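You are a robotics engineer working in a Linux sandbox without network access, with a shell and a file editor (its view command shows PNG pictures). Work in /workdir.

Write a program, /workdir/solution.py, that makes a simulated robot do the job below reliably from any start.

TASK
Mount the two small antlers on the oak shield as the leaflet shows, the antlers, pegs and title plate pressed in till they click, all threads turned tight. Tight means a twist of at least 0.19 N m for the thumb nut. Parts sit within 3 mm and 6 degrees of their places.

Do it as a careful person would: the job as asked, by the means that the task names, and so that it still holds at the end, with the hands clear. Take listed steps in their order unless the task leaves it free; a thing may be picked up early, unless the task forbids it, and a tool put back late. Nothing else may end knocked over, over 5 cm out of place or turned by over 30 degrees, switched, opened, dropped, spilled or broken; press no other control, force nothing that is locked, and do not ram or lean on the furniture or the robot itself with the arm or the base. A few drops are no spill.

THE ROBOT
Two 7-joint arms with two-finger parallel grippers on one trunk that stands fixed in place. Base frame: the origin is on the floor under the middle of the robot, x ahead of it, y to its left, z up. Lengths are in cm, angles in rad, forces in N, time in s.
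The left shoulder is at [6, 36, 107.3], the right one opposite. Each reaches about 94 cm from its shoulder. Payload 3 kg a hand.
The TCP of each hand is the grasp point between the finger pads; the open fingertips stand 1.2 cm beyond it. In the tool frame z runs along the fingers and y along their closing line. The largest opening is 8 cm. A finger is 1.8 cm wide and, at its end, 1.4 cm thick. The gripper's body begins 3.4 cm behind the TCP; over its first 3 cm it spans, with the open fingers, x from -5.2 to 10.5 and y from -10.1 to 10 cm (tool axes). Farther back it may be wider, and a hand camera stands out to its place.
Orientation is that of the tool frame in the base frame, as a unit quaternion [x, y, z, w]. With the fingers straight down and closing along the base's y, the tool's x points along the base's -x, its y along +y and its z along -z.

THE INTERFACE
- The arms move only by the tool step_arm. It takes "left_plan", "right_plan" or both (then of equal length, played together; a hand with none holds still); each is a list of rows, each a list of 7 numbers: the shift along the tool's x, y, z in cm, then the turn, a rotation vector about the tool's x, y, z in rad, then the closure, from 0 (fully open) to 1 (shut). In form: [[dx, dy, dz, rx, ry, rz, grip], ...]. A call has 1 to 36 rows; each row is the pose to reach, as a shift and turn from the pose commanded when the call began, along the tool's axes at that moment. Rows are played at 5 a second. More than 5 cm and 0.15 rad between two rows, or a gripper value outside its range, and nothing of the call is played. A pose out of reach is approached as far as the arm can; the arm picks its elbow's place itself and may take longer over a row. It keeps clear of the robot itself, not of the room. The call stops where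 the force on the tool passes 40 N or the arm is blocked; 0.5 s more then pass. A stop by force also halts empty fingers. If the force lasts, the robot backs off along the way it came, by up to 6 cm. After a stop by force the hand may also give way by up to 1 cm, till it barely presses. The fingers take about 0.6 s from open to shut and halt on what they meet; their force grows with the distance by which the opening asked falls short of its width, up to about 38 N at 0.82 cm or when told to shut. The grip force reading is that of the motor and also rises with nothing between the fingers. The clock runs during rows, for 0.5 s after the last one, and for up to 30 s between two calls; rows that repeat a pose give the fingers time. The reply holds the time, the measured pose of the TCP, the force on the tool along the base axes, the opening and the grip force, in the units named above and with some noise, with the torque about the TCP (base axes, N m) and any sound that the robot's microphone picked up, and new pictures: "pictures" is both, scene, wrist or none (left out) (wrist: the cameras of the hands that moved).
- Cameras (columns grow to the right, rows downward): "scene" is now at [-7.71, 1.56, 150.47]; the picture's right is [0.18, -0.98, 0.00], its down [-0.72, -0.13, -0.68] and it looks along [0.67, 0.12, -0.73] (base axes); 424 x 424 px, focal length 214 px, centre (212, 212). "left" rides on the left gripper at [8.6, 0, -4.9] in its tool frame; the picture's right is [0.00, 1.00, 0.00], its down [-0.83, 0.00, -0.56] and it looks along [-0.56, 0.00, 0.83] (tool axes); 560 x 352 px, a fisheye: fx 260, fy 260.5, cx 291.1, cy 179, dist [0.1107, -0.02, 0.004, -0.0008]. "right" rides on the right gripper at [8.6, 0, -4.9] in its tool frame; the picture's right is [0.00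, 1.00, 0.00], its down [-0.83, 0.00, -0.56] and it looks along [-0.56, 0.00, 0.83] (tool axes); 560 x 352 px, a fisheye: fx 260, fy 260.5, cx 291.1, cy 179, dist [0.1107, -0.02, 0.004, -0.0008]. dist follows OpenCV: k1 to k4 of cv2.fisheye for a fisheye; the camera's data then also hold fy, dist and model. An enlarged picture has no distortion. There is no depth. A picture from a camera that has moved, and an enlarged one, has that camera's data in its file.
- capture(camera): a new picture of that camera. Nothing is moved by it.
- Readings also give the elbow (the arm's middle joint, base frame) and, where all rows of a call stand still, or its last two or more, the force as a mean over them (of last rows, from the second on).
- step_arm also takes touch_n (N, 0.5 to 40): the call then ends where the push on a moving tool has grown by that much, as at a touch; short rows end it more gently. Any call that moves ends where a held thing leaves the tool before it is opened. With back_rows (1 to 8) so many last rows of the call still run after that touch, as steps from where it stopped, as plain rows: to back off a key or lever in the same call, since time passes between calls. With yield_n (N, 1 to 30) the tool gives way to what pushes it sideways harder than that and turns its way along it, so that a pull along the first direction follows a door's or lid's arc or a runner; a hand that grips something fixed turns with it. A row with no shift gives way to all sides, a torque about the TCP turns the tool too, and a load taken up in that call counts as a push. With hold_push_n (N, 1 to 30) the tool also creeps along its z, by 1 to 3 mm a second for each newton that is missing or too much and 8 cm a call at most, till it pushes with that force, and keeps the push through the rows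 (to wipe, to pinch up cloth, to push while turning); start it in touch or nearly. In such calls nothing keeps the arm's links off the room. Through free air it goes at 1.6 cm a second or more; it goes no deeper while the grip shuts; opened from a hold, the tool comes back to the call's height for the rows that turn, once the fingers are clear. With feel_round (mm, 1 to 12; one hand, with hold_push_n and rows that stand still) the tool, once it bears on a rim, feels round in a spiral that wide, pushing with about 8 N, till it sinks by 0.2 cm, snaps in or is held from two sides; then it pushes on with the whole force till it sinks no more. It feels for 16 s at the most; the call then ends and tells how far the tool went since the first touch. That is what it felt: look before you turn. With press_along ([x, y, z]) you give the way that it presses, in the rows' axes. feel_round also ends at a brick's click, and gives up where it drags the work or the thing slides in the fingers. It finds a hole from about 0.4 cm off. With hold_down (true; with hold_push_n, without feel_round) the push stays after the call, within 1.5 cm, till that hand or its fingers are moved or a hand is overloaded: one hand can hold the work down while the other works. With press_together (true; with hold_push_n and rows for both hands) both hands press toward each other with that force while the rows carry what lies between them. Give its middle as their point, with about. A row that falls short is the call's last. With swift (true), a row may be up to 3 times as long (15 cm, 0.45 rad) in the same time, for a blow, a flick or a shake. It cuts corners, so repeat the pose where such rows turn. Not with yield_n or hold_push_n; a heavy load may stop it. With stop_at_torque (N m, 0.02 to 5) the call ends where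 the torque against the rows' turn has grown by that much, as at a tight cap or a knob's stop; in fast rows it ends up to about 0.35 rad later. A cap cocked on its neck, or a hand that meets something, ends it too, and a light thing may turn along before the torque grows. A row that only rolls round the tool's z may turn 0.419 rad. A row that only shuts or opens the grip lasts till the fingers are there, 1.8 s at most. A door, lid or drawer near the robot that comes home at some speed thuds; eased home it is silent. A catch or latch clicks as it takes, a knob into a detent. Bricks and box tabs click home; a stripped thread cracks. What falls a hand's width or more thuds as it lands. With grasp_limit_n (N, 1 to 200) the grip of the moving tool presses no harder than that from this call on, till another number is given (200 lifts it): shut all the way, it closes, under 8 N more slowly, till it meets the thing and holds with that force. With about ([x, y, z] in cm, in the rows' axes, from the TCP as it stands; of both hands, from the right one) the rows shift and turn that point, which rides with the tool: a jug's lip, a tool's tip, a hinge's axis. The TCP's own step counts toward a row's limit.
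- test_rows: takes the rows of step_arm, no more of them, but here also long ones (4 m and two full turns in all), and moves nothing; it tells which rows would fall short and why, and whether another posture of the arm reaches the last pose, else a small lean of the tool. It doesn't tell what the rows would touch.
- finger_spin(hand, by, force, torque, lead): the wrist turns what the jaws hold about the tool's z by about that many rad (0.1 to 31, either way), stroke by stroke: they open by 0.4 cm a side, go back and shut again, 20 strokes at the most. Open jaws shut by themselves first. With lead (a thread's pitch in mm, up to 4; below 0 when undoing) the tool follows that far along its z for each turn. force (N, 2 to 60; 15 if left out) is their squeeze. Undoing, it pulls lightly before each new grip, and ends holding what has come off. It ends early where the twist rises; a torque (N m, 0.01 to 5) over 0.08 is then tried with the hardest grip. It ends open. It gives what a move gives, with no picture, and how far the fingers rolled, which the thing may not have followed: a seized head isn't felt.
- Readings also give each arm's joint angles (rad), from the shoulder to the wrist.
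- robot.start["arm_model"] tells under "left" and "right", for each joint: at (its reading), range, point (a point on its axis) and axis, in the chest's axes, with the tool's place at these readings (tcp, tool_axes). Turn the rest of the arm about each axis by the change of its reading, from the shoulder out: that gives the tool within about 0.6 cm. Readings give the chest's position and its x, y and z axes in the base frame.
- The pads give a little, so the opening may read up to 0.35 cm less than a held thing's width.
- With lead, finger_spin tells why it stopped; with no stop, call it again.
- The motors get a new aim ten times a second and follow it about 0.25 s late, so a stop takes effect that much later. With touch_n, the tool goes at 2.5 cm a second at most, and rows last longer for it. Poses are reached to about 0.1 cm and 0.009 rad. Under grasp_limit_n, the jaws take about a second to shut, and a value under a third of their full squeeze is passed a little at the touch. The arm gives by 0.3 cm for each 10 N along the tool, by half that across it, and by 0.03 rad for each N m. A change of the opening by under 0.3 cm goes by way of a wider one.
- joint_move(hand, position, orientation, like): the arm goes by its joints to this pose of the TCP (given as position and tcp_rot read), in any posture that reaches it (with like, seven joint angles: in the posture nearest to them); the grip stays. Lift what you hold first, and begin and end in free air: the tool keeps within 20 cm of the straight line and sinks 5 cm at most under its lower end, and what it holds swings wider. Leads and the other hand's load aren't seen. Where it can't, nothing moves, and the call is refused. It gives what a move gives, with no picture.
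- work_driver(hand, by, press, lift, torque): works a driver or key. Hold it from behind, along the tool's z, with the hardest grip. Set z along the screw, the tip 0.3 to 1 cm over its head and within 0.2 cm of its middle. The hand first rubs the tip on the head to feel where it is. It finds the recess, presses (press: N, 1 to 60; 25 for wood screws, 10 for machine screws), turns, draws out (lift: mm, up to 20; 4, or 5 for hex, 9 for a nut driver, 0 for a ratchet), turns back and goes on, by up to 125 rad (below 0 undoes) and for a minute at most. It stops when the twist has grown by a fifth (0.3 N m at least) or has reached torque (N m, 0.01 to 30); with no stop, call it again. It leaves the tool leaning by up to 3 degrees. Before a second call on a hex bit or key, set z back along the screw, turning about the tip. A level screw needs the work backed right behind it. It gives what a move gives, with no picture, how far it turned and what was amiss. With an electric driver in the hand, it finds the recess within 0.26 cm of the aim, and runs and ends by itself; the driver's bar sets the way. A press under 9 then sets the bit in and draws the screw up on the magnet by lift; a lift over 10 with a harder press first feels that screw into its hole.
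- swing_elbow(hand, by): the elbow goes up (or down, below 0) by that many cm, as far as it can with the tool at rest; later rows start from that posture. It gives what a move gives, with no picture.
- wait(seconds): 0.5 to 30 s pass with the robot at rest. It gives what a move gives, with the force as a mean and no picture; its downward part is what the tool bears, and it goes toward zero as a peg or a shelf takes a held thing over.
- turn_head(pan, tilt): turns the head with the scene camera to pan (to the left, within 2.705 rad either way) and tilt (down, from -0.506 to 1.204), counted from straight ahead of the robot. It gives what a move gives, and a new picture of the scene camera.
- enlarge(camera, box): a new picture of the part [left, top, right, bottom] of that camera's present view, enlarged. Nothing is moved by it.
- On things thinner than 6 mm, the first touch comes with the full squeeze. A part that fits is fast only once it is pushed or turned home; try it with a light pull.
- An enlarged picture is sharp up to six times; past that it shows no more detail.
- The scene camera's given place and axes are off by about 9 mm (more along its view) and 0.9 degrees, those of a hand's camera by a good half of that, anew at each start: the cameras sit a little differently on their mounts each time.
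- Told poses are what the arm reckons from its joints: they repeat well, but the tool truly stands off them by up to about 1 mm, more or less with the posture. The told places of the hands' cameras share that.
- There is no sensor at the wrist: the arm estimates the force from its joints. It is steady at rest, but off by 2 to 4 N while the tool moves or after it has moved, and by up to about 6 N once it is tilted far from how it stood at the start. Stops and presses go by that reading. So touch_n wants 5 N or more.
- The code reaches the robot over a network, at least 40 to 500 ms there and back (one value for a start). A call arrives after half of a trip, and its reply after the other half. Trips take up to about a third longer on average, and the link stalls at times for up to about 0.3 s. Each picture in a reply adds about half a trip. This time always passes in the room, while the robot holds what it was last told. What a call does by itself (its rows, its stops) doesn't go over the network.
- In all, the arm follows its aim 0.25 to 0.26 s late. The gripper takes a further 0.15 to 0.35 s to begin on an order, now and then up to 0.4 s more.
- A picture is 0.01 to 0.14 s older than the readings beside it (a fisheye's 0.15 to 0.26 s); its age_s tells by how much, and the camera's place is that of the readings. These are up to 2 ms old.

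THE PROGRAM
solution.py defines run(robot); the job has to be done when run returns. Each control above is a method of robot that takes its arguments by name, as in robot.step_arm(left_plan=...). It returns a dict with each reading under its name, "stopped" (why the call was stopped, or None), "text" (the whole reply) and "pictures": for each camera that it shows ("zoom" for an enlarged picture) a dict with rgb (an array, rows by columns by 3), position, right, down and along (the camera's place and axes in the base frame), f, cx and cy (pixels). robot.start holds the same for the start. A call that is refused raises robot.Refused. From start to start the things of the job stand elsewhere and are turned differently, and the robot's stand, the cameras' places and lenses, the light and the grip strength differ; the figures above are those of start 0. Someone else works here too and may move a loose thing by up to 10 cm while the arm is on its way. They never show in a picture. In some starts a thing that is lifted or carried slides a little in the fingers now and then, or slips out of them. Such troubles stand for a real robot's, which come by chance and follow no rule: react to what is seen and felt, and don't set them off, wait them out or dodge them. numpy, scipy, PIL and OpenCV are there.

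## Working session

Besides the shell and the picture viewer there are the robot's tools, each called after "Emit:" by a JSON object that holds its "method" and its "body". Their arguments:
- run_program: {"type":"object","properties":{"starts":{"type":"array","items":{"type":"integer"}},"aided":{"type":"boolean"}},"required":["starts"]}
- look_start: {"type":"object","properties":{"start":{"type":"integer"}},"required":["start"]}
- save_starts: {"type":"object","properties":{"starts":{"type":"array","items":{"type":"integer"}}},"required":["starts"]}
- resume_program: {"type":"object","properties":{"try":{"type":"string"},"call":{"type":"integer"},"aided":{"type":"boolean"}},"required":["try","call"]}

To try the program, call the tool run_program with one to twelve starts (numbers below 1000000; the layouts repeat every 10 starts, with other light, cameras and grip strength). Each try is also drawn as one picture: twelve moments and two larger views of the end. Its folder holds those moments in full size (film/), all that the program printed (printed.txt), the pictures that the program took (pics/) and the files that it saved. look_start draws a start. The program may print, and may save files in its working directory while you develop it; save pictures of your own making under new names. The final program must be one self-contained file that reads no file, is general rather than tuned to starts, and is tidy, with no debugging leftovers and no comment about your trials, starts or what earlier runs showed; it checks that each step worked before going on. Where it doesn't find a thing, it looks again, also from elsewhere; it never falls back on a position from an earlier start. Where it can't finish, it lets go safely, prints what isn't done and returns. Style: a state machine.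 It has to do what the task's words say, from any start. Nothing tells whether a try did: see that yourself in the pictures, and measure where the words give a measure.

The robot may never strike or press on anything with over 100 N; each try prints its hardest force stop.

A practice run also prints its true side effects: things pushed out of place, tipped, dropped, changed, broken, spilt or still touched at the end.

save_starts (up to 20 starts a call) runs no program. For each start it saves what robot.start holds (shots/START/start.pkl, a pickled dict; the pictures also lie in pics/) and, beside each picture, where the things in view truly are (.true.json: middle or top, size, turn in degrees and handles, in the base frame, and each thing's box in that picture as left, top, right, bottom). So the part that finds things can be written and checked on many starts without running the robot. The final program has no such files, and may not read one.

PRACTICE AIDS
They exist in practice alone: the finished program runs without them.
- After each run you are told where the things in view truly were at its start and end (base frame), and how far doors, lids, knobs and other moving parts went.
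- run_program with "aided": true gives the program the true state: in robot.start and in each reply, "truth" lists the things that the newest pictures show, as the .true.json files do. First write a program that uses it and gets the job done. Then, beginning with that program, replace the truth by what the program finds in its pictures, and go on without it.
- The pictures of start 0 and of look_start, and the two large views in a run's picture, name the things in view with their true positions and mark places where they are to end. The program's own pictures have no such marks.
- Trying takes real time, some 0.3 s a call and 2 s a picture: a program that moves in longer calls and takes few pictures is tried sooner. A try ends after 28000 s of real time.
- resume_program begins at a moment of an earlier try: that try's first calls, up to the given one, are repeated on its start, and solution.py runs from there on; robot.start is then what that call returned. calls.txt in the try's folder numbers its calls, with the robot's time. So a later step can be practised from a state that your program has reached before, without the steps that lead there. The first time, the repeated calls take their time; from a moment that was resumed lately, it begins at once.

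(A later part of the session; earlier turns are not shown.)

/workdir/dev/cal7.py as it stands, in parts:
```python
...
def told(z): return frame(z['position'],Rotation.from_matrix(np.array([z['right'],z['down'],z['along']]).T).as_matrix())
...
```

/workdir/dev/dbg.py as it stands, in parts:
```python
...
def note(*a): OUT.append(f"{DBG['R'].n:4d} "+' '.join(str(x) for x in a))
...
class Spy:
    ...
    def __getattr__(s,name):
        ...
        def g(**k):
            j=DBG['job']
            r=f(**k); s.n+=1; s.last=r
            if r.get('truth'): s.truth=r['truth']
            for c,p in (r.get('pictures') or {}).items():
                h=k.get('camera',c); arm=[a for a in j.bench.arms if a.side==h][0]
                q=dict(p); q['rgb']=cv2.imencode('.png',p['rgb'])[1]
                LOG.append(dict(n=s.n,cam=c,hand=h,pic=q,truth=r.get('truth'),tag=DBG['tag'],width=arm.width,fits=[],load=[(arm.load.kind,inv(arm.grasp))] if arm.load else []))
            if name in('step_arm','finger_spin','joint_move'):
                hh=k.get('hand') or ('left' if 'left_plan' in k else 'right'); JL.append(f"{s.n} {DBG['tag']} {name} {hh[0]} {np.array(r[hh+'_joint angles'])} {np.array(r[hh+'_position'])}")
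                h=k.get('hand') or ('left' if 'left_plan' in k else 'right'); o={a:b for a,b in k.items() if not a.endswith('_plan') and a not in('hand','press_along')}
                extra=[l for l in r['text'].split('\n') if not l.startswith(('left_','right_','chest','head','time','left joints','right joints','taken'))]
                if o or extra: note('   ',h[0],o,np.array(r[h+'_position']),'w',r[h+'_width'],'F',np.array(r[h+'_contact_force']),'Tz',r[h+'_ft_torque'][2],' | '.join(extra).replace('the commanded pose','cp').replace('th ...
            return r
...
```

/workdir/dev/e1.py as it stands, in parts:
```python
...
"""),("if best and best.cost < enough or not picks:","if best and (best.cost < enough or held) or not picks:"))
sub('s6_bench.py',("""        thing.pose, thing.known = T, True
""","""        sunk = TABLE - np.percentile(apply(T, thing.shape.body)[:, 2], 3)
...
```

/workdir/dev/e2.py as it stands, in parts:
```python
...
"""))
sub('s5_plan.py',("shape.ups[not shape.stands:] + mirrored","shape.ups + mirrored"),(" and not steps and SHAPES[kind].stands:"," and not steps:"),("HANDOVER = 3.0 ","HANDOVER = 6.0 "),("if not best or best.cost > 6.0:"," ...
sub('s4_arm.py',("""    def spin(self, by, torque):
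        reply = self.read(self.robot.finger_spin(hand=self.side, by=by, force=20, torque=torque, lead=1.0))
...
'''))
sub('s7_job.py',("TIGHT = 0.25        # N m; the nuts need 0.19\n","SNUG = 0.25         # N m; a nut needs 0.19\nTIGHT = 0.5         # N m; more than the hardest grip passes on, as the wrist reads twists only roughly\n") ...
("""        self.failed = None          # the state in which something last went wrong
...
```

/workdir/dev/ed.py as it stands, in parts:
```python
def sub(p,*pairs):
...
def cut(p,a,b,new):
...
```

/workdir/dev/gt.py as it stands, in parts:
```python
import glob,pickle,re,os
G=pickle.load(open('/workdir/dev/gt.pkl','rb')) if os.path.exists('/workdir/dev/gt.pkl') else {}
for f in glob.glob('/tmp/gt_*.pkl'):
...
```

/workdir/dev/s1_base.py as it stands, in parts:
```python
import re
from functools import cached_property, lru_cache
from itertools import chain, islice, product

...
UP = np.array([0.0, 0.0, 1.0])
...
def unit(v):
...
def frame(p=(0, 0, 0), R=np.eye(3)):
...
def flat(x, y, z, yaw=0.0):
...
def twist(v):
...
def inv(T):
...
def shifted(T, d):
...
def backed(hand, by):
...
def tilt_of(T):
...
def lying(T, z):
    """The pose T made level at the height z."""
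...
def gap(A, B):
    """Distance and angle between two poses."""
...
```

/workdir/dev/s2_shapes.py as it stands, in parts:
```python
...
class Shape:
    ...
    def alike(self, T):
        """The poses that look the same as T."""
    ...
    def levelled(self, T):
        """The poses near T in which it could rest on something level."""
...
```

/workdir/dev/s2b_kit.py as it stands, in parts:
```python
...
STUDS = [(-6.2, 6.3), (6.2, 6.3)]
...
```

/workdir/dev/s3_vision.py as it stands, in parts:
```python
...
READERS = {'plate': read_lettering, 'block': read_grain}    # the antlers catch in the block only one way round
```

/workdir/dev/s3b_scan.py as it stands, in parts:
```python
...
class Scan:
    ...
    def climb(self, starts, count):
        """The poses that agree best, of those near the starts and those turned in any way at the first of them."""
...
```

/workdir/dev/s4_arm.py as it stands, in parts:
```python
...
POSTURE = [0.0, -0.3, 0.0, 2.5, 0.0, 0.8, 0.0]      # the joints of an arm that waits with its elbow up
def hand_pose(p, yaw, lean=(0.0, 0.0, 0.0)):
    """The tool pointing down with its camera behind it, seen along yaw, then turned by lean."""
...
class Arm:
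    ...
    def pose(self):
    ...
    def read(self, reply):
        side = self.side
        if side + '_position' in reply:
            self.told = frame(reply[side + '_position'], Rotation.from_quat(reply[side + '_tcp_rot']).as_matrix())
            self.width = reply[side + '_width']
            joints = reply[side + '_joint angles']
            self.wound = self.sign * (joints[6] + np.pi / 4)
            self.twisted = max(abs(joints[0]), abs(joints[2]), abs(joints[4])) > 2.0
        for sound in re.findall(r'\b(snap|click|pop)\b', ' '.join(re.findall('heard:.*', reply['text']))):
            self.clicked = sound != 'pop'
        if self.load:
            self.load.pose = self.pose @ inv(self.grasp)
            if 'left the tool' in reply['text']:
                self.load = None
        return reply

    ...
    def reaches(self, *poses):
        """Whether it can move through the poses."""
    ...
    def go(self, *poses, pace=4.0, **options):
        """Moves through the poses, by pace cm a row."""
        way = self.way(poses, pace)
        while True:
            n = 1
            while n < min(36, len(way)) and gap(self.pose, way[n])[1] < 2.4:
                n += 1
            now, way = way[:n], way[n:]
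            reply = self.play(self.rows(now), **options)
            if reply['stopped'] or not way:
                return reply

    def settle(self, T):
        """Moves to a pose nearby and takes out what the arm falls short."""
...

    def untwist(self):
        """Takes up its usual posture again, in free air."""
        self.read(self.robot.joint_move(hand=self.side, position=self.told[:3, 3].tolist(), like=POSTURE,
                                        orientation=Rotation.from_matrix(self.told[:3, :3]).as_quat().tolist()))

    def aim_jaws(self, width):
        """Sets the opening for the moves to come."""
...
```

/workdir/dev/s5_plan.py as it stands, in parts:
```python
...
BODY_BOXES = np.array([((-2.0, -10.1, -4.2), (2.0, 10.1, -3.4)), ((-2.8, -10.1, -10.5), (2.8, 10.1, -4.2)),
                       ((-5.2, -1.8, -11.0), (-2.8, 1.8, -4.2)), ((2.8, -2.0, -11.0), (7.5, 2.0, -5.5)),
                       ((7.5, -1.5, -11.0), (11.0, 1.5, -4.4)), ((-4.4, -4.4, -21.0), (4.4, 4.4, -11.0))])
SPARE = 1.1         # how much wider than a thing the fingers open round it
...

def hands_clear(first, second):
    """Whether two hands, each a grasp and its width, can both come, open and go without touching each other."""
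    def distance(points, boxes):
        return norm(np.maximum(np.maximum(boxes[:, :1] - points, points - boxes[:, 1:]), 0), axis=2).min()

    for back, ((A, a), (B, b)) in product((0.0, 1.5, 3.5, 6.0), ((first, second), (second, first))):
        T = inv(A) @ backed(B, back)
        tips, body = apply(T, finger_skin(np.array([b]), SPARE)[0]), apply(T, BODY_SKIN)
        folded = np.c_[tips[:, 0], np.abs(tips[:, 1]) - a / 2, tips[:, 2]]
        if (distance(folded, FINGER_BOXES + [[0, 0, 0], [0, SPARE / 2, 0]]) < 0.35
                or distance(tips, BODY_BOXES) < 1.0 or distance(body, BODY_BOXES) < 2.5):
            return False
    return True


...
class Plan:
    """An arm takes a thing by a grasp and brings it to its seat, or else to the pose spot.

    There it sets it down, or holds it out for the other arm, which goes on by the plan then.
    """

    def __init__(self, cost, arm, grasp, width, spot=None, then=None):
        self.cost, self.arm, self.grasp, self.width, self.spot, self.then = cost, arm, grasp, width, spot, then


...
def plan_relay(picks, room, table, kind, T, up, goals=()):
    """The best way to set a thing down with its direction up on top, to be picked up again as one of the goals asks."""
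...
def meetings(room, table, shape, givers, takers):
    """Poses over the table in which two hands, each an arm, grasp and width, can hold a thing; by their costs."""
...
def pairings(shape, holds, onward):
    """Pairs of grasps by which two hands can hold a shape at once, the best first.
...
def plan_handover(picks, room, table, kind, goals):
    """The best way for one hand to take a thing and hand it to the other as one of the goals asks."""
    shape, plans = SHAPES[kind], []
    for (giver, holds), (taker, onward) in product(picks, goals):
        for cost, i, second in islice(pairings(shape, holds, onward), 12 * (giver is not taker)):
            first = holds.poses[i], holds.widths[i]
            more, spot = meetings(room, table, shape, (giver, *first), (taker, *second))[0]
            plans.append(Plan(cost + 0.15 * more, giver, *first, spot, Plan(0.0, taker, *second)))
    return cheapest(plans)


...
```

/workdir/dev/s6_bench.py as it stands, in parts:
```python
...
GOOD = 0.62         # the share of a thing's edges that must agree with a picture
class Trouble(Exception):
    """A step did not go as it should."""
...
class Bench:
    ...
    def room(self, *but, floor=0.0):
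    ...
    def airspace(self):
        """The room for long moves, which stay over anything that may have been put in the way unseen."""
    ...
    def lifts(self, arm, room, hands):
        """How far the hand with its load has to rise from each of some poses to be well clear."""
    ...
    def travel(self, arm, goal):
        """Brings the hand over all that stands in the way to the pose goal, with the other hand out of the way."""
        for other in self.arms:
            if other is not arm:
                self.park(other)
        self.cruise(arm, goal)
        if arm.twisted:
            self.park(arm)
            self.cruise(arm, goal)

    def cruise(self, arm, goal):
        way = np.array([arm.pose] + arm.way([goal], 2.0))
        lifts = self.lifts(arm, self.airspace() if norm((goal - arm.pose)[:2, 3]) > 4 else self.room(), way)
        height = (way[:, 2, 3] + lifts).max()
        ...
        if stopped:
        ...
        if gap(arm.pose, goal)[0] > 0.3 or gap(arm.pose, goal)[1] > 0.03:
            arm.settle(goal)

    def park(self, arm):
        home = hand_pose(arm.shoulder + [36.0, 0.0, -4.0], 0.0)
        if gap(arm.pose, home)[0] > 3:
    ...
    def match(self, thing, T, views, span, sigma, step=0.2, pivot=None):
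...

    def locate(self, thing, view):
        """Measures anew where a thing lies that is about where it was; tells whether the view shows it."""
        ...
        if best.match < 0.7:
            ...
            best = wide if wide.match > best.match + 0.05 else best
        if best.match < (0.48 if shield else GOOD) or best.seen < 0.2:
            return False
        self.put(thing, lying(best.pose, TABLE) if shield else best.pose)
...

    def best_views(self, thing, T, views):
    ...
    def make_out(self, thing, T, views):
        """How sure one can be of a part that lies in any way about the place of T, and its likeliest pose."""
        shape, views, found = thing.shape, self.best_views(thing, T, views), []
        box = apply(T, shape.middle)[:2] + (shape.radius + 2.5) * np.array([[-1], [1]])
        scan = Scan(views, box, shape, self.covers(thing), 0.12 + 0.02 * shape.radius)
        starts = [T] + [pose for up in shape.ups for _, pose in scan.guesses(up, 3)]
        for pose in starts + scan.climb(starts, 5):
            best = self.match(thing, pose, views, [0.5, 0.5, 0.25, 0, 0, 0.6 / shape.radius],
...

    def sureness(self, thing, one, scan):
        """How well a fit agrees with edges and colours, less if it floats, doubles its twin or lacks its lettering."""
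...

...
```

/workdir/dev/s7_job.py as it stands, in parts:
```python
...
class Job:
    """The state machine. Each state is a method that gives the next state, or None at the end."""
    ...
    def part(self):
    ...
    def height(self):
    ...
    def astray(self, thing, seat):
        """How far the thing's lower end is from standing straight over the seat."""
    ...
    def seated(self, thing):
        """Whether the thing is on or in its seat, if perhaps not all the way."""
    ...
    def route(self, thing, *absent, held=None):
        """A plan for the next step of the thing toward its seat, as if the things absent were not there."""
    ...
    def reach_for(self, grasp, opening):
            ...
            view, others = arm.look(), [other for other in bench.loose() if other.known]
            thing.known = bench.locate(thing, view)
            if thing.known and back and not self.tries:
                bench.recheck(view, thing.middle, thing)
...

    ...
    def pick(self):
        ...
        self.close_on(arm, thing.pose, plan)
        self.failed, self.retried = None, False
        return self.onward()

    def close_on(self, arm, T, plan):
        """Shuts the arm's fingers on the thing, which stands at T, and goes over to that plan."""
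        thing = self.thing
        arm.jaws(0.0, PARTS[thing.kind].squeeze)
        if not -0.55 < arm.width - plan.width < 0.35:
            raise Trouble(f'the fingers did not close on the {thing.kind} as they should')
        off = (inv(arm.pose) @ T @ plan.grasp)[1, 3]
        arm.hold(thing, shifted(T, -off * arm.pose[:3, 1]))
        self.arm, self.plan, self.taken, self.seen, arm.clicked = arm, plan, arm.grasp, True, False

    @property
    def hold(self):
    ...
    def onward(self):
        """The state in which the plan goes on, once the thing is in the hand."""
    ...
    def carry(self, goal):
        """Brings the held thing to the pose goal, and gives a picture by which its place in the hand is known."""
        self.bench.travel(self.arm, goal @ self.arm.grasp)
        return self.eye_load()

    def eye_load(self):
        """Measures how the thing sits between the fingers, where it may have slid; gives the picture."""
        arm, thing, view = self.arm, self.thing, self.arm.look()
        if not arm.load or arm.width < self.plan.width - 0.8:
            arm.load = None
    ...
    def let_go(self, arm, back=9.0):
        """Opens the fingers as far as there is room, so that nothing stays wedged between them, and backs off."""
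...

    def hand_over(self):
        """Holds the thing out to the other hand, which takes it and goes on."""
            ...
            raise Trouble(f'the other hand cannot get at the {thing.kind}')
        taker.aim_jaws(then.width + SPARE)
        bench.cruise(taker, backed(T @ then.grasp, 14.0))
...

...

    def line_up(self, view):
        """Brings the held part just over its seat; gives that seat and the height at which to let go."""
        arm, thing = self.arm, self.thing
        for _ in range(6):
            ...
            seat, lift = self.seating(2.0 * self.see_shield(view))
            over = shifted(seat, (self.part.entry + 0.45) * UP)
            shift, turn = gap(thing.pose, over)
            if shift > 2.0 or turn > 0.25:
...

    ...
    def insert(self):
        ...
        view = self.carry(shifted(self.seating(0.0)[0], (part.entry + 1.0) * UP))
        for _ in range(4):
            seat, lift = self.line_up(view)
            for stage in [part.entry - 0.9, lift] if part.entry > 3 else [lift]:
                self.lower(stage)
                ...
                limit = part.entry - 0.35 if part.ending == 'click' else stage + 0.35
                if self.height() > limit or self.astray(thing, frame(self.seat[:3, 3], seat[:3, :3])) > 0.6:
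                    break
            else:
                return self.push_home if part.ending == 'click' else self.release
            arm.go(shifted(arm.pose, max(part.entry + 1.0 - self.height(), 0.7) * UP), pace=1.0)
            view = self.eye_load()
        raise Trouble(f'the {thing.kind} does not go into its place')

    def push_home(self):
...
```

```bash
cd /workdir; rm -rf dev_bak5; mkdir dev_bak5; cp dev/s*.py dev/dbg.py dev_bak5/; cd dev; cat > /tmp/e.py <<'E'
import sys; sys.path.insert(0,'/workdir/dev')
from ed import *
sub('s1_base.py',("import re\nfrom functools","import re\nfrom contextlib import suppress\nfrom functools"))
sub('s4_arm.py',
("""            joints = reply[side + '_joint angles']
            self.wound = self.sign * (joints[6] + np.pi / 4)
            self.twisted = max(abs(joints[0]), abs(joints[2]), abs(joints[4])) > 2.0
""","""            joints = reply[side + '_joint angles']
            self.wound = self.sign * (joints[6] + np.pi / 4)
            self.twisted = max(abs(joints[0]), abs(joints[2]), abs(joints[4]) - 0.6) > 2.0
            self.splayed = abs(joints[2]) > 0.7         # the elbow has gone out to the side
            self.locked = joints[3] < 0.42              # the elbow has passed the straight position
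"""),
("""            if reply['stopped'] or not way:
""","""            if reply['stopped'] or not way or gap(self.pose, now[-1])[0] > 0.45:
"""),
("""    def untwist(self):
        \"\"\"Takes up its usual posture again, in free air.\"\"\"
        self.read(self.robot.joint_move(hand=self.side, position=self.told[:3, 3].tolist(), like=POSTURE,
                                        orientation=Rotation.from_matrix(self.told[:3, :3]).as_quat().tolist()))
""","""    def limber_up(self):
        \"\"\"Bends an elbow that has locked, and raises one that is out to the side.\"\"\"
        if self.locked:
            self.untwist(12.0 * UP + 8.0 * unit((self.shoulder - self.pose[:3, 3]) * [1, 1, 0]))
        if self.splayed:
            with suppress(self.robot.Refused):
                self.read(self.robot.swing_elbow(hand=self.side, by=30.0))

    def untwist(self, shift=0.0):
        \"\"\"Takes up its usual posture again if it finds a way, in free air, while the hand moves by shift.\"\"\"
        position, orientation = self.told[:3, 3] + shift, Rotation.from_matrix(self.told[:3, :3]).as_quat()
        with suppress(self.robot.Refused):
            self.read(self.robot.joint_move(hand=self.side, position=position.tolist(),
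                                            orientation=orientation.tolist(), like=POSTURE))
"""))
sub('s6_bench.py',
("""        self.cruise(arm, goal)
        if arm.twisted:
            self.park(arm)
            self.cruise(arm, goal)

    def cruise(self, arm, goal):
        way =""","""        if arm.twisted or not self.cruise(arm, goal):
            self.cruise(arm, hand_pose(arm.shoulder + [54.0, -14.0 * arm.sign, -4.0], 0.0))
            arm.untwist()
            self.cruise(arm, goal)

    def cruise(self, arm, goal):
        \"\"\"Brings the hand to the pose goal by way of the airspace, and tells whether it got there.\"\"\"
        if gap(arm.pose, goal)[0] > 6:
            arm.limber_up()
        way ="""),
("""            arm.settle(goal)

    def park""","""            arm.settle(goal)
        return gap(arm.pose, goal)[0] < 1.0 and gap(arm.pose, goal)[1] < 0.1

    def park"""),
("""    def locate(self, thing, view):""","""    def locate(self, thing, view, least=GOOD):"""),
("""        if best.match < (0.48 if shield else GOOD) or best.seen < 0.2:
""","""        if best.match < (0.48 if shield else least) or best.seen < 0.2:
"""),
("""        shape, views, found = thing.shape, self.best_views(thing, T, views), []
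        box =""","""        def judged(pose, rise):
            best = self.match(thing, pose, views, [0.5, 0.5, rise, 0, 0, 0.6 / shape.radius],
                              [0.5, 0.5, 0.5, 0.15, 0.15, 0.3], 0.25)
            best = self.match(thing, best.pose, views, [0] * 6, [0.5, 0.5, 0.5, 0.2, 0.2, 0.2], 0.15)
            rests = [self.match(thing, rest, views, [0] * 6, [0.5, 0.5, 0.5, 0.01, 0.01, 0.2], 0.15)
                     for rest in shape.levelled(best.pose)]
            return [(self.sureness(thing, one, scan) + 0.04 * (one is not best), one.pose) for one in [best] + rests]

        shape, views = thing.shape, self.best_views(thing, T, views)
        box ="""))
cut('s6_bench.py',"        for pose in starts + scan.climb(starts, 5):","    def sureness(","""        found = [entry for pose in starts + scan.climb(starts, 5) for entry in judged(pose, 0.25)]
        T = max(found, key=lambda entry: entry[0])[1]
        if tilt_of(T) > 2.3 and shape.turns:
            righted = T @ flat(*shape.middle) @ twist([0, 0, 0, np.pi, 0, 0]) @ flat(*-shape.middle)
            found += [(sure + 0.02, pose) for sure, pose in judged(righted, 1.2)]
        return max(found, key=lambda entry: entry[0])

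""")
sub('s5_plan.py',
("""def hands_clear(first, second):
""","""def hands_clear(first, second, slack=0.0):
"""),
("""[0, SPARE / 2, 0]]) < 0.35
                or distance(tips, BODY_BOXES) < 1.0 or distance(body, BODY_BOXES) < 2.5):""",
"""[0, SPARE / 2, 0]]) < 0.35 - slack
                or distance(tips, BODY_BOXES) < 1.0 - 2 * slack or distance(body, BODY_BOXES) < 2.5 - 4 * slack):"""),
("""    There it sets it down, or holds it out for the other arm, which goes on by the plan then.
""","""    There it sets it down, or holds it out for the other arm; then is that arm with the grasps it could go on with.
"""),
("""giver, *first, spot, Plan(0.0, taker, *second)))""","""giver, *first, spot, (taker, onward)))"""))
cut('s7_job.py',"    def hand_over(self):","        taker.aim_jaws(then.width + SPARE)",'''    def meet(self, taker, onward):
        """Holds the thing out where the taker gets at it by one of the grasps onward; gives the taker's plan."""
        bench, (giver, hold) = self.bench, self.hold
        for _, _, second in islice(pairings(self.thing.shape, hold, onward), 6):
            first = giver.grasp, self.plan.width
            spots = meetings(bench.airspace(), bench.table, self.thing.shape, (giver, *first), (taker, *second))
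            for cost, T in spots[:15]:
                if (np.isfinite(cost) and giver.reaches(T @ giver.grasp)
                        and taker.reaches(backed(T @ second[0], 14.0), T @ second[0])):
                    bench.cruise(giver, T @ giver.grasp)
                    return Plan(cost, taker, *second, T)
        raise Trouble(f'the hands cannot meet to pass the {self.thing.kind}')

    def hand_over(self):
        """Holds the thing out to the other hand, which takes it and goes on."""
        bench, giver, thing, (taker, onward) = self.bench, self.arm, self.thing, self.plan.then
        self.tries += 1
        self.carry(shifted(thing.pose, bench.lifts(giver, bench.airspace(), giver.pose[None]).clip(0) * UP))
        for _ in range(3):
            giver.limber_up()
            then = self.meet(taker, onward)
            self.eye_load()
            T = min(thing.shape.alike(thing.pose), key=lambda T: gap(T, then.spot)[1])
            if self.seen and hands_clear((inv(T) @ giver.pose, self.plan.width), (then.grasp, then.width), 0.15):
                break
        else:
            raise Trouble(f'the other hand cannot get at the {thing.kind}')
''')
sub('s7_job.py',
("""            thing.known = bench.locate(thing, view)
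            if thing.known and back""","""            thing.known = bench.locate(thing, view, GOOD if back else 0.45)
            if thing.known and back"""),
("""        self.failed, self.retried = None, False
        return self.onward()""","""        self.failed, self.retried = None, False
        if thing.kind == self.steps[0][0] and self.seated(thing):
            self.lift_off()
        return self.onward()"""),
("""        self.eye_load()
        plan = self.seen and self.thing.kind == self.steps[0][0] and self.route(self.thing, held=self.hold)
        if not plan:
            raise Trouble(f'as it is held, the {self.thing.kind} gets no nearer to its place')
        self.plan = plan
""","""        thing = self.thing
        self.eye_load()
        plan = self.seen and thing.kind == self.steps[0][0] and self.route(thing, held=self.hold)
        if not plan:
            raise Trouble(f'as it is held, the {thing.kind} gets no nearer to its place')
        if thing.kind in READERS and thing.legible < 1.5 and plan.spot is None:
            plan = plan_relay([self.hold], self.bench.room(), self.bench.table, thing.kind, thing.pose, UP) or plan
        self.plan = plan
"""),
("""    def line_up(self, view):
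        \"\"\"Brings the held part just over its seat; gives that seat and the height at which to let go.\"\"\"
""","""    def line_up(self, view, yaw):
        \"\"\"Brings the held part just over its seat, turned by yaw; gives that seat and the height at which to let go.\"\"\"
"""),
("""            over = shifted(seat, (self.part.entry + 0.45) * UP)
""","""            over = seat @ flat(0, 0, self.part.entry + 0.45, yaw)
"""),
("""        for _ in range(4):
            seat, lift = self.line_up(view)
""","""        for yaw in (0.0, 0.0, 0.015, -0.015, 0.0):
            seat, lift = self.line_up(view, yaw)
"""),
("""                if self.height() > limit or self.astray(thing, frame(self.seat[:3, 3], seat[:3, :3])) > 0.6:
""","""                if (self.height() > limit or self.astray(thing, frame(self.seat[:3, 3], seat[:3, :3])) > 0.6
                        or stage > lift and tilt_of(thing.pose) > 0.05):
"""),
("""            arm.go(shifted(arm.pose, max(part.entry + 1.0 - self.height(), 0.7) * UP), pace=1.0)
            view = self.eye_load()
        raise Trouble(f'the {thing.kind} does not go into its place')
""","""            view = self.lift_off()
        raise Trouble(f'the {thing.kind} does not go into its place')

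    def lift_off(self):
        \"\"\"Takes the held part off its seat, and gives a picture. On both studs it is levelled first, as it would jam.\"\"\"
        arm, thing, start, long = self.arm, self.thing, self.arm.pose, self.part.entry > 2
        if long and self.seen and 0.03 < tilt_of(thing.pose) < 0.5:
            arm.go(lying(thing.pose, thing.pose[2, 3] + STUDS[1][0] * abs(thing.pose[2, 0])) @ arm.grasp, pace=0.15)
        arm.go(shifted(arm.pose, max(self.part.entry + 1.0 - self.height(), 0.7) * UP), pace=1.0)
        view = self.eye_load()
        if long and not self.bench.locate(self.bench.shield, view):
            arm.go(start, pace=0.25, touch_n=6)
            self.let_go(arm)
            self.bench.shield.known = False
            raise Trouble(f'the shield has come along with the {thing.kind}')
        return view
"""))
sub('dbg.py',("if name in('step_arm','finger_spin','joint_move'):","if name in('step_arm','finger_spin','joint_move','swing_elbow'):"))
E
python3 /tmp/e.py; grep -n "then" s7_job.py; sed -n 60,75p s2b_kit.py; grep -n "def alike" -A12 s2_shapes.py; awk '$1>=290 && $1<=330' ../runs/032_start51/trace.txt | grep -v multi | cut -c1-190 | head -50
```

```text
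222:        return self.hand_over if self.plan.then else self.insert if self.plan.spot is None else self.set_down
279:        bench, giver, thing, (taker, onward) = self.bench, self.arm, self.thing, self.plan.then
284:            then = self.meet(taker, onward)
286:            T = min(thing.shape.alike(thing.pose), key=lambda T: gap(T, then.spot)[1])
287:            if self.seen and hands_clear((inv(T) @ giver.pose, self.plan.width), (then.grasp, then.width), 0.15):
291:        taker.aim_jaws(then.width + SPARE)
292:        bench.cruise(taker, backed(T @ then.grasp, 14.0))
295:                self.creep(taker, backed(T @ then.grasp, back), within)
296:            self.close_on(taker, T, then)


def make_block():
    s = Shape('walnut', 2)
    outline = oblong(8.08, 2.48, 1.65)
    s.rim(outline, 2.36, 1, (0.6, 0.25))
    s.rim(outline, 0.15, -1, (0.9, 0.3), 0.5)
    for x, _ in STUDS:
        s.hole(circle(0.35, x), 2.4, 2.0, 0.08)
        s.hole(circle(0.35, x), 0.0, 2.0, 0.08, -1)
    for x, _ in BOSSES:
        s.hole(oblong(0.52, 0.52, 0, x), 3.55, 2.0, 0.12)
        s.prism(circle(1.05, x), 2.4, 3.55)
    s.prism(outline, 0, 2.4)
    s.ups += [(0, 1, 0), (0, -1, 0), -UP]
    s.exact = True
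187:    def alike(self, T):
188-        """The poses that look the same as T."""
189-        n = self.turns or 24
190-        return [T @ flat(0, 0, 0, 2 * np.pi * k / n) for k in range(n)]
191-
192-    def apart(self, A, B, top=np.inf):
193-        """How far its points, up to the height top, lie apart between two poses, as far as one can tell."""
194-        points = spread(self.body[self.body[:, 2] < top], 12)
195-        return min(norm(apply(A, points) - apply(T, points), axis=1).max() for T in self.alike(B))
196-
197-    def levelled(self, T):
198-        """The poses near T in which it could rest on something level."""
199-        turn = np.eye(3) if self.turns else rot(z=np.arctan2(T[2, 1], T[2, 0]))
 298       fit block m0.95 s0.77 d [-0.04  0.02  0.01] [0.1 0.1 0. ] err [ 0.11 -0.02  0.09] tilt 0.1/0
 298    plan left 0.4 w 5.0 at [81.12 17.88 76.51] G [0.   0.   1.65] [ 0.  0. -1.]  spot None 69.3 s
 298 == block.pick tries 5 t None
 300       fit block m0.88 s0.67 d [-0.01  0.    0.  ] [-0.2  0.1  0.1] err [ 0.11 -0.01  0.09] tilt 0.1/0
 301     l {'touch_n': 8} [81.11 17.86 81.58] w 6.08 F [-0.8  0.1 -0.4] Tz 0.13 
 302       fit block m0.93 s0.67 d [ 0.02 -0.    0.  ] [ 0.  -0.1  0.1] err [ 0.13 -0.02  0.09] tilt 0.1/0
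 303     l {'touch_n': 8} [81.13 17.82 78.1 ] w 6.08 F [-0.6  0.   1. ] Tz 0.04 
 304       fit block m0.92 s0.45 d [-0.03  0.05  0.  ] [-0.2 -0.1  0. ] err [0.1  0.03 0.1 ] tilt 0.3/0
 305     l {'grasp_limit_n': 35} [81.13 17.83 78.09] w 4.98 F [-0.6  0.8  0.5] Tz 0.04 
 305 == block.insert tries 5 t 642.1
 308       fit block m0.84 s0.63 d [ 0.08 -0.02 -0.06] [ 0.1  0.  -0.1] err [ 0.09 -0.07  0.01] tilt 0.1/0
 308       fit shield m0.94 s0.43 d [ 0.1   0.03 -0.01] [-0.  -0.1  0.3] err [ 0.11  0.03 -0.01] tilt 0.1/0
 311     l {'touch_n': 6} [81.21 17.92 82.55] w 4.98 F [-0.9  0.2 -1. ] Tz 0.1 stopped in row 6 (left hand): TOUCH
 312     l {'hold_push_n': 8.0, 'feel_round': 3.0} [81.27 18.03 81.78] w 4.98 F [-0.5  0.2 -1.1] Tz 0.05 the left tool went since the first touch: [0.03, 0.08, -0.64] | stopped in row 3 (lef
 313       fit block m0.79 s0.63 d [-0.04 -0.04  0.03] [-4.7  1.3  0.1] err [ 0.09 -0.11  0.06] tilt 7.3/8
 313       fit shield m0.91 s0.54 d [-0.11 -0.07 -0.  ] [ 0.  -0.1 -0.5] err [ 0.01 -0.04 -0.  ] tilt 0.1/0
 315       fit block m0.83 s0.56 d [0.04 0.04 0.06] [-0.   0.2  0. ] err [ 0.02 -0.1   0.06] tilt 7.4/8
 315       fit shield m0.34 s0.53 d [0.29 0.09 0.  ] [-0.  -0.   0.2] err [ 0.   -0.06 -0.9 ] tilt 0.0/5
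 315       fit shield m0.32 s0.53 d [ 0.26  0.07 -0.  ] [-0.  -0.   0.1] err [-0.02 -0.07 -0.9 ] tilt 0.0/5
 323     l {} [64.3  15.59 97.43] w 4.98 F [-0.6  0.6 -1.2] Tz 0.02 heard: thud
```

```bash
cd /workdir; grep -n "choose" runs/032_start51/trace.txt | grep == | cut -c1-60 | head -14; python3 dev/mk.py resume 032_start51 $(grep "== block.choose" runs/032_start51/trace.txt | awk '$1<298{a=$1} END{print a}') stop cover; head -c 300 runs/032_start51/calls.txt; tail -2 solution.py | cut -c1-100
```

```text
78:  41 == pad.choose tries 0 t None
93:  58 == pad.choose tries 2 t None
105:  70 == pad.choose tries 3 t None
118:  80 == pad.choose tries 4 t 181.3
256: 115 == block.choose tries 0 t None
275: 133 == block.choose tries 1 t 297.9
581: 181 == block.choose tries 3 t None
790: 280 == block.choose tries 5 t 561.1
1 1.8 s step_arm
2 3.5 s step_arm
3 3.7 s capture
4 5.8 s step_arm
5 6.0 s capture
6 8.0 s step_arm
7 8.1 s capture
8 12.7 s step_arm
9 14.8 s step_arm
10 14.9 s capture
11 17.1 s step_arm
12 17.2 s capture
13 19.3 s step_arm
14 19.5 s capture
15 23.5 s step_arm
16 23.7 s capture
17 27.1 s step_arm
        open('joints.txt','w').write('\n'.join(JL)+'\n'); open('trace.txt','w').write('\n'.join(OUT)
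ONLY=None
```

```bash
cd /workdir; sed -n 277,283p runs/032_start51/calls.txt; sed -n 179,183p runs/032_start51/calls.txt;  awk '$1>=133 && $1<=280' runs/032_start51/trace.txt | grep -E "==|PRINT|plan" | cut -c1-170
```

```text
277 556.7 s step_arm
278 556.9 s capture
279 558.6 s step_arm
280 561.1 s step_arm
281 565.9 s step_arm
282 567.5 s step_arm
283 567.7 s capture
179 424.3 s step_arm
180 426.8 s step_arm
181 427.0 s capture
182 430.6 s step_arm
183 433.9 s step_arm
 133 == block.choose tries 1 t 297.9
 148    plan left 11.7 w 5.0 at [78.69 38.3  77.75] G [4.6 0.  1.2] [-0.42  0.    0.91] HAND spot [63.27  8.89 84.4 ] 68.2 s
 148 == block.pick tries 1 t None
 158 == block.hand_over tries 1 t 382.2
 171 == block.go_on tries 2 t 409.1
 172    plan right 5.3 w 5.0 at [63.84 -7.17 89.81] G [ 0.13 -0.1   1.53] [-0.19  0.01 -0.98]  spot [68.   5.2 74. ] 2.2 s
 172 == block.set_down tries 2 t None
 181 == block.choose tries 3 t None
 196    plan right 10.3 w 5.0 at [68.18  5.08 77.56] G [-4.6  0.   1.2] [-0.26  0.    0.97] HAND spot [ 64.12 -10.02  91.36] 45.5 s
 196 == block.pick tries 3 t None
 207 == block.hand_over tries 3 t 498.8
 265 == block.go_on tries 4 t 533.1
 266    plan left 0.1 w 5.0 at [64.2   6.08 97.35] G [ 0.07 -0.11  1.91] [-0.05  0.01 -1.  ]  spot None 1.4 s
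 266 == block.insert tries 4 t None
 275 == block.release tries 4 t None
 277 == block.check tries 4 t 556.7
 278 PRINT check: the block is not in its place
 278 == block.recover tries 5 t None
 280 == block.choose tries 5 t 561.1
```

Emit:
{"method": "resume_program", "body": {"try": "032_start51", "call": 280, "aided": true}}

```text
start 51: the program ran to its end; ended at 732 s after 59 calls; force stops 0; side effects: none; picture: runs/033_start51/film.png
truly, at the start (base frame, cm): oak shield middle [81.3, 17.2, 77.5], turned -87.0 degrees; backing pad middle [61.1, 41.3, 75.8], turned -87.0 degrees; walnut block middle [78.4, 42.3, 75.7], turned -86.0 degrees; leather cover middle [70.0, 41.7, 75.8], turned -87.0 degrees; thick washer middle [63.1, -2.5, 76.5], turned 180.0 degrees; thick washer middle [63.1, -8.3, 76.5], turned 180.0 degrees; brass collar middle [63.1, -15.0, 76.6], turned 180.0 degrees; brass collar middle [63.1, -21.8, 76.6], turned 180.0 degrees; thumb nut middle [64.0, 24.1, 74.8], turned 166.0 degrees; thumb nut middle [82.3, -2.3, 74.8], turned 9.0 degrees; forked antler middle [91.3, 43.3, 74.9], turned -172.0 degrees; three-point antler middle [87.3, -15.3, 74.8], turned -8.0 degrees; title plate middle [74.4, -21.2, 75.0], turned 26.0 degrees; hanging peg middle [58.1, 1.2, 76.9], turned -157.0 degrees; hanging peg middle [69.6, -27.2, 76.9], turned -122.0 degrees; hanging peg middle [74.4, -1.8, 76.9], turned 162.0 degrees
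truly, at the end (base frame, cm): oak shield middle [75.8, 19.4, 77.5], turned -107.0 degrees; backing pad middle [81.1, 17.9, 76.2], turned 73.0 degrees; walnut block middle [81.1, 17.9, 78.2], turned -107.0 degrees; leather cover middle [70.0, 41.7, 75.8], turned -87.0 degrees; thick washer middle [63.1, -2.5, 76.5], turned 180.0 degrees; thick washer middle [63.1, -8.3, 76.5], turned 180.0 degrees; brass collar middle [63.1, -15.0, 76.6], turned 180.0 degrees; brass collar middle [63.1, -21.8, 76.6], turned 180.0 degrees; thumb nut middle [57.9, 22.8, 74.8], turned 167.0 degrees; thumb nut middle [82.3, -2.3, 74.8], turned 9.0 degrees; forked antler middle [91.3, 43.3, 74.9], turned -172.0 degrees; three-point antler middle [87.3, -15.3, 74.8], turned -8.0 degrees; title plate middle [74.4, -21.2, 75.0], turned 26.0 degrees; hanging peg middle [58.1, 1.2, 76.9], turned -157.0 degrees; hanging peg middle [69.6, -27.2, 76.9], turned -122.0 degrees; hanging peg middle [74.4, -1.8, 76.9], turned 162.0 degrees
297 block.check check: the block is not in its place
real 173 pics 22
```

```bash
cd /workdir/runs; grep -v multi 033_start51/trace.txt | cut -c1-190 | head -70; grep swing 033_start51/joints.txt | head -5
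```

```text
 280 == block.choose tries 0 t 561.1
 284     l {'by': 30.0} [78.1  13.36 90.72] w 7.77 F [-1.1 -0.6 -0.3] Tz -0.02 left hand out of reach, approached as far as the arm can: row 1
 296 == block.check tries 0 t None
 297       fit shield m0.98 s0.87 d [ 0.03 -0.07  0.  ] [-0.  -0.  -0.1] err [ 0.14 -0.07  0.  ] tilt 0.0/0
 297       fit block m0.89 s0.67 d [0.   0.04 0.1 ] [-0.8 -0.3 -0. ] err [ 0.13 -0.14  0.17] tilt 0.9/0
 297       fit block m0.89 s0.67 d [ 0.01  0.   -2.07] [-0.7 -0.2 -0.1] err [ 0.14 -0.18  0.25] tilt 0.7/0
 297 PRINT check: the block is not in its place
 297 == block.recover tries 1 t None
 298     l {'grasp_limit_n': 200.0} [81.9  13.97 91.81] w 7.77 F [-2.1  0.9  0.1] Tz 0.01 
 299 == block.choose tries 1 t 627.1
 316       fit block m0.95 s0.81 d [ 0.   -0.01  0.01] [0.1 0.1 0.2] err [ 0.14 -0.05  0.08] tilt 0.1/0
 316    plan left 0.4 w 5.0 at [81.14 17.85 76.51] G [0.   0.   1.65] [ 0.  0. -1.]  spot None 63.8 s
 316 == block.pick tries 1 t None
 318       fit block m0.87 s0.66 d [-0.02  0.04  0.  ] [-0.   0.1 -0.2] err [ 0.11 -0.01  0.09] tilt 0.0/0
 319     l {'touch_n': 8} [81.13 17.89 81.61] w 6.08 F [-0.4 -0.2 -0.7] Tz 0.04 
 320       fit block m0.94 s0.68 d [ 0.01  0.03 -0.  ] [ 0.  -0.2  0.4] err [0.13 0.02 0.08] tilt 0.1/0
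 321     l {'touch_n': 8} [81.1  17.94 78.1 ] w 6.08 F [-2.1 -0.6 -0.9] Tz 0.0 
 322       fit block m0.94 s0.51 d [0.02 0.05 0.02] [-0.1 -0.   0. ] err [0.15 0.07 0.1 ] tilt 0.2/0
 323     l {'grasp_limit_n': 35} [81.08 17.9  78.09] w 4.98 F [-1.5 -0.4 -0.6] Tz 0.09 
 325       fit block m0.83 s0.65 d [ 0.03 -0.11 -0.02] [-0.6  0.1  0.4] err [ 0.01 -0.07 -0.01] tilt 0.8/0
 325       fit shield m0.93 s0.42 d [-0.04  0.15  0.  ] [-0.1 -0.   0.3] err [ 0.1  -0.02  0.  ] tilt 0.1/0
 325 == block.insert tries 1 t None
 328       fit block m0.80 s0.67 d [ 0.11 -0.09 -0.01] [-0.3  0.2 -0.3] err [ 0.01 -0.06 -0.01] tilt 0.3/0
 328       fit shield m0.90 s0.43 d [ 0.07 -0.06  0.01] [-0.  -0.   0.2] err [ 0.17 -0.09  0.01] tilt 0.0/0
 331     l {'touch_n': 6} [81.07 17.91 81.68] w 4.98 F [-0.3 -0.9 -0.4] Tz 0.08 
 332       fit block m0.82 s0.64 d [-0.01 -0.05  0.02] [-0.2 -0.2  0. ] err [ 0.   -0.09 -0.02] tilt 0.1/0
 332       fit shield m0.91 s0.54 d [-0.1  -0.03 -0.01] [ 0.  -0.1 -0.4] err [ 0.08 -0.11 -0.01] tilt 0.1/0
 333     l {'touch_n': 6} [81.04 17.9  80.89] w 4.98 F [-1.1  0.6 -0.1] Tz -0.05 stopped in row 5 (left hand): TOUCH
 334     l {'touch_n': 6} [81.09 17.94 80.69] w 4.98 F [-2.3 -0.7 -1.7] Tz -0.09 stopped in row 3 (left hand): TOUCH
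 335     l {'touch_n': 6} [81.08 17.92 78.25] w 4.98 F [-1.  -1.6  0.5] Tz 0.08 stopped in row 12 (left hand): TOUCH
 336       fit block m0.89 s0.50 d [0.05 0.07 0.04] [-0.8  0.2  0. ] err [ 0.07 -0.01  0.09] tilt 1.0/1
 336       fit shield m0.83 s0.47 d [ 0.04 -0.01  0.01] [ 0.1 -0.1  0.2] err [ 0.02 -0.02  0.01] tilt 0.2/0
 336 == block.release tries 1 t None
 337     l {'grasp_limit_n': 200.0} [81.08 17.92 78.25] w 6.38 F [ 0.  -1.3  0.7] Tz 0.05 
 338 == block.check tries 1 t 731.6
 339       fit shield m0.97 s0.70 d [-0.02  0.01  0.  ] [ 0.  -0.1 -0.1] err [ 0.01 -0.01  0.  ] tilt 0.1/0
 339       fit block m0.91 s0.66 d [0.01 0.01 0.02] [0.1 0.3 0.3] err [ 0.02 -0.08  0.09] tilt 0.4/0
 339       fit block m0.95 s0.66 d [ 0.01  0.05 -2.16] [0.4 0.5 0.3] err [ 0.03 -0.05  0.16] tilt 0.6/0
 339 == block.done tries 1 t None
284 block.choose swing_elbow l [ 0.43  0.85 -0.19  1.22  0.16  1.08  1.21] [78.1  13.36 90.72]
```

```bash
cd /workdir; cat > dev/x9.py <<'E'
# first attempt with one hole off (debug only)
_lu=Job.line_up; DONE=set()
def line_up(self,view,yaw):
    r=_lu(self,view,yaw)
    if self.thing.kind not in DONE:
        DONE.add(self.thing.kind); rng=np.random.default_rng(int(abs(self.thing.pose[0,3])*1000)); s=rng.choice([-1,1]); a=rng.choice([-1,1])*rng.uniform(0.015,0.035)
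        T=self.thing.pose@flat(6.2*s,0,0,a)@flat(-6.2*s,0,0); note('INJ',s,a); self.arm.settle(T@self.arm.grasp)
    return r
Job.line_up=line_up
E
python3 dev/mk.py only pad,blo,cov extra x9.py
```

```text
(no output)
```

Emit:
{"method": "run_program", "body": {"starts": [36,37,39], "aided": true}}

```text
start 36: the program ran to its end; ended at 287 s after 121 calls; force stops 0; side effects: none; picture: runs/034_start36/film.png
truly, at the start (base frame, cm): oak shield middle [73.2, 21.3, 77.5], turned -90.0 degrees; backing pad middle [59.6, 48.5, 75.8], turned -90.0 degrees; walnut block middle [77.0, 51.2, 75.7], turned -93.0 degrees; leather cover middle [68.6, 48.6, 75.8], turned -90.0 degrees; thick washer middle [63.1, 2.5, 76.5], turned 180.0 degrees; thick washer middle [63.1, -3.3, 76.5], turned 180.0 degrees; brass collar middle [63.1, -10.0, 76.6], turned 180.0 degrees; brass collar middle [63.1, -16.8, 76.6], turned 180.0 degrees; thumb nut middle [90.8, 25.2, 74.8], turned 147.0 degrees; thumb nut middle [76.3, 2.6, 74.8], turned -160.0 degrees; forked antler middle [91.3, 48.3, 74.9], turned -172.0 degrees; three-point antler middle [87.3, -10.3, 74.8], turned -8.0 degrees; title plate middle [68.9, -15.3, 75.6], turned -90.0 degrees; hanging peg middle [56.8, -12.9, 76.9], turned -85.0 degrees; hanging peg middle [57.6, -20.9, 76.9], turned 7.0 degrees; hanging peg middle [76.3, -13.4, 76.9], turned -139.0 degrees
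truly, at the end (base frame, cm): oak shield middle [73.2, 21.2, 77.5], turned -90.0 degrees; backing pad middle [78.7, 21.2, 76.2], turned -90.0 degrees; walnut block middle [78.8, 21.3, 78.2], turned -90.0 degrees; leather cover middle [78.7, 21.3, 79.1], turned -90.0 degrees; thick washer middle [63.1, 2.5, 76.5], turned 180.0 degrees; thick washer middle [63.1, -3.3, 76.5], turned 180.0 degrees; brass collar middle [63.1, -10.0, 76.6], turned 180.0 degrees; brass collar middle [63.1, -16.8, 76.6], turned 180.0 degrees; thumb nut middle [90.8, 25.2, 74.8], turned 147.0 degrees; thumb nut middle [76.3, 2.6, 74.8], turned -160.0 degrees; forked antler middle [91.3, 48.3, 74.9], turned -172.0 degrees; three-point antler middle [87.3, -10.3, 74.8], turned -8.0 degrees; title plate middle [68.9, -15.3, 75.6], turned -90.0 degrees; hanging peg middle [56.8, -12.9, 76.9], turned -85.0 degrees; hanging peg middle [57.6, -20.9, 76.9], turned 7.0 degrees; hanging peg middle [76.3, -13.4, 76.9], turned -139.0 degrees
120 end.finish all parts are mounted
real 335 pics 44

start 37: the program ran to its end; ended at 273 s after 156 calls; force stops 1, the hardest at 40 N; side effects: none; picture: runs/034_start37/film.png
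truly, at the start (base frame, cm): oak shield middle [69.8, 19.1, 77.5], turned -87.0 degrees; backing pad middle [59.7, 44.1, 75.8], turned -87.0 degrees; walnut block middle [77.5, 42.3, 75.7], turned -92.0 degrees; leather cover middle [68.7, 44.6, 75.8], turned -87.0 degrees; thick washer middle [63.1, -2.5, 76.5], turned 180.0 degrees; thick washer middle [63.1, -8.3, 76.5], turned 180.0 degrees; brass collar middle [63.1, -15.0, 76.6], turned 180.0 degrees; brass collar middle [63.1, -21.8, 76.6], turned 180.0 degrees; thumb nut middle [87.8, 9.6, 74.8], turned -72.0 degrees; thumb nut middle [78.0, 1.1, 74.8], turned -161.0 degrees; forked antler middle [91.3, 43.3, 74.9], turned -172.0 degrees; three-point antler middle [87.3, -15.3, 74.8], turned -8.0 degrees; title plate middle [75.8, -24.1, 74.8], turned 103.0 degrees; hanging peg middle [57.5, -23.2, 76.9], turned 19.0 degrees; hanging peg middle [86.2, -1.8, 76.9], turned -68.0 degrees; hanging peg middle [62.9, -26.6, 76.9], turned 103.0 degrees
truly, at the end (base frame, cm): oak shield middle [69.5, 19.8, 77.5], turned -87.0 degrees; backing pad middle [75.0, 20.2, 76.2], turned -87.0 degrees; walnut block middle [75.1, 20.1, 78.2], turned -87.0 degrees; leather cover middle [75.0, 20.1, 79.1], turned -87.0 degrees; thick washer middle [63.1, -2.5, 76.5], turned 180.0 degrees; thick washer middle [63.1, -8.3, 76.5], turned 180.0 degrees; brass collar middle [63.1, -15.0, 76.6], turned 180.0 degrees; brass collar middle [63.1, -21.8, 76.6], turned 180.0 degrees; thumb nut middle [87.8, 9.6, 74.8], turned -72.0 degrees; thumb nut middle [78.0, 1.1, 74.8], turned -161.0 degrees; forked antler middle [91.3, 43.3, 74.9], turned -172.0 degrees; three-point antler middle [87.3, -15.3, 74.8], turned -8.0 degrees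; title plate middle [75.8, -24.1, 74.8], turned 103.0 degrees; hanging peg middle [57.5, -23.2, 76.9], turned 19.0 degrees; hanging peg middle [86.2, -1.8, 76.9], turned -68.0 degrees; hanging peg middle [62.9, -26.6, 76.9], turned 103.0 degrees
155 end.finish all parts are mounted
real 354 pics 53

start 39: the program ran to its end; ended at 417 s after 189 calls; force stops 0; side effects: none; picture: runs/034_start39/film.png
truly, at the start (base frame, cm): oak shield middle [79.9, 21.0, 77.5], turned 85.0 degrees; backing pad middle [60.3, 51.9, 75.8], turned -86.0 degrees; walnut block middle [77.9, 48.6, 75.7], turned -95.0 degrees; leather cover middle [69.3, 52.6, 75.8], turned -86.0 degrees; thick washer middle [63.1, 2.5, 76.5], turned 180.0 degrees; thick washer middle [63.1, -3.3, 76.5], turned 180.0 degrees; brass collar middle [63.1, -10.0, 76.6], turned 180.0 degrees; brass collar middle [63.1, -16.8, 76.6], turned 180.0 degrees; thumb nut middle [61.3, 20.6, 74.8], turned -47.0 degrees; thumb nut middle [74.9, -20.7, 74.8], turned 110.0 degrees; forked antler middle [91.3, 48.3, 74.9], turned -172.0 degrees; three-point antler middle [87.3, -10.3, 74.8], turned -8.0 degrees; title plate middle [56.5, -2.3, 74.8], turned 58.0 degrees; hanging peg middle [75.7, -12.7, 76.9], turned -30.0 degrees; hanging peg middle [56.3, 26.4, 76.9], turned -69.0 degrees; hanging peg middle [57.8, 13.3, 76.9], turned -48.0 degrees
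truly, at the end (base frame, cm): oak shield middle [79.9, 21.0, 77.5], turned 85.0 degrees; backing pad middle [74.4, 21.5, 76.2], turned 85.0 degrees; walnut block middle [74.5, 21.5, 78.2], turned 85.0 degrees; leather cover middle [74.5, 21.5, 79.1], turned -96.0 degrees; thick washer middle [63.1, 2.5, 76.5], turned 180.0 degrees; thick washer middle [63.1, -3.3, 76.5], turned 180.0 degrees; brass collar middle [63.1, -10.0, 76.6], turned 180.0 degrees; brass collar middle [63.1, -16.8, 76.6], turned 180.0 degrees; thumb nut middle [61.3, 20.6, 74.8], turned -47.0 degrees; thumb nut middle [74.9, -20.7, 74.8], turned 110.0 degrees; forked antler middle [91.3, 48.3, 74.9], turned -172.0 degrees; three-point antler middle [87.3, -10.3, 74.8], turned -8.0 degrees; title plate middle [56.5, -2.3, 74.8], turned 58.0 degrees; hanging peg middle [75.7, -12.7, 76.9], turned -30.0 degrees; hanging peg middle [56.3, 26.4, 76.9], turned -69.0 degrees; hanging peg middle [57.8, 13.3, 76.9], turned -48.0 degrees
51 pad.insert insert: stopped in row 16 (left hand): the held thing left the tool; the commanded pose is now the measured on
188 end.finish all parts are mounted
real 462 pics 63
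```

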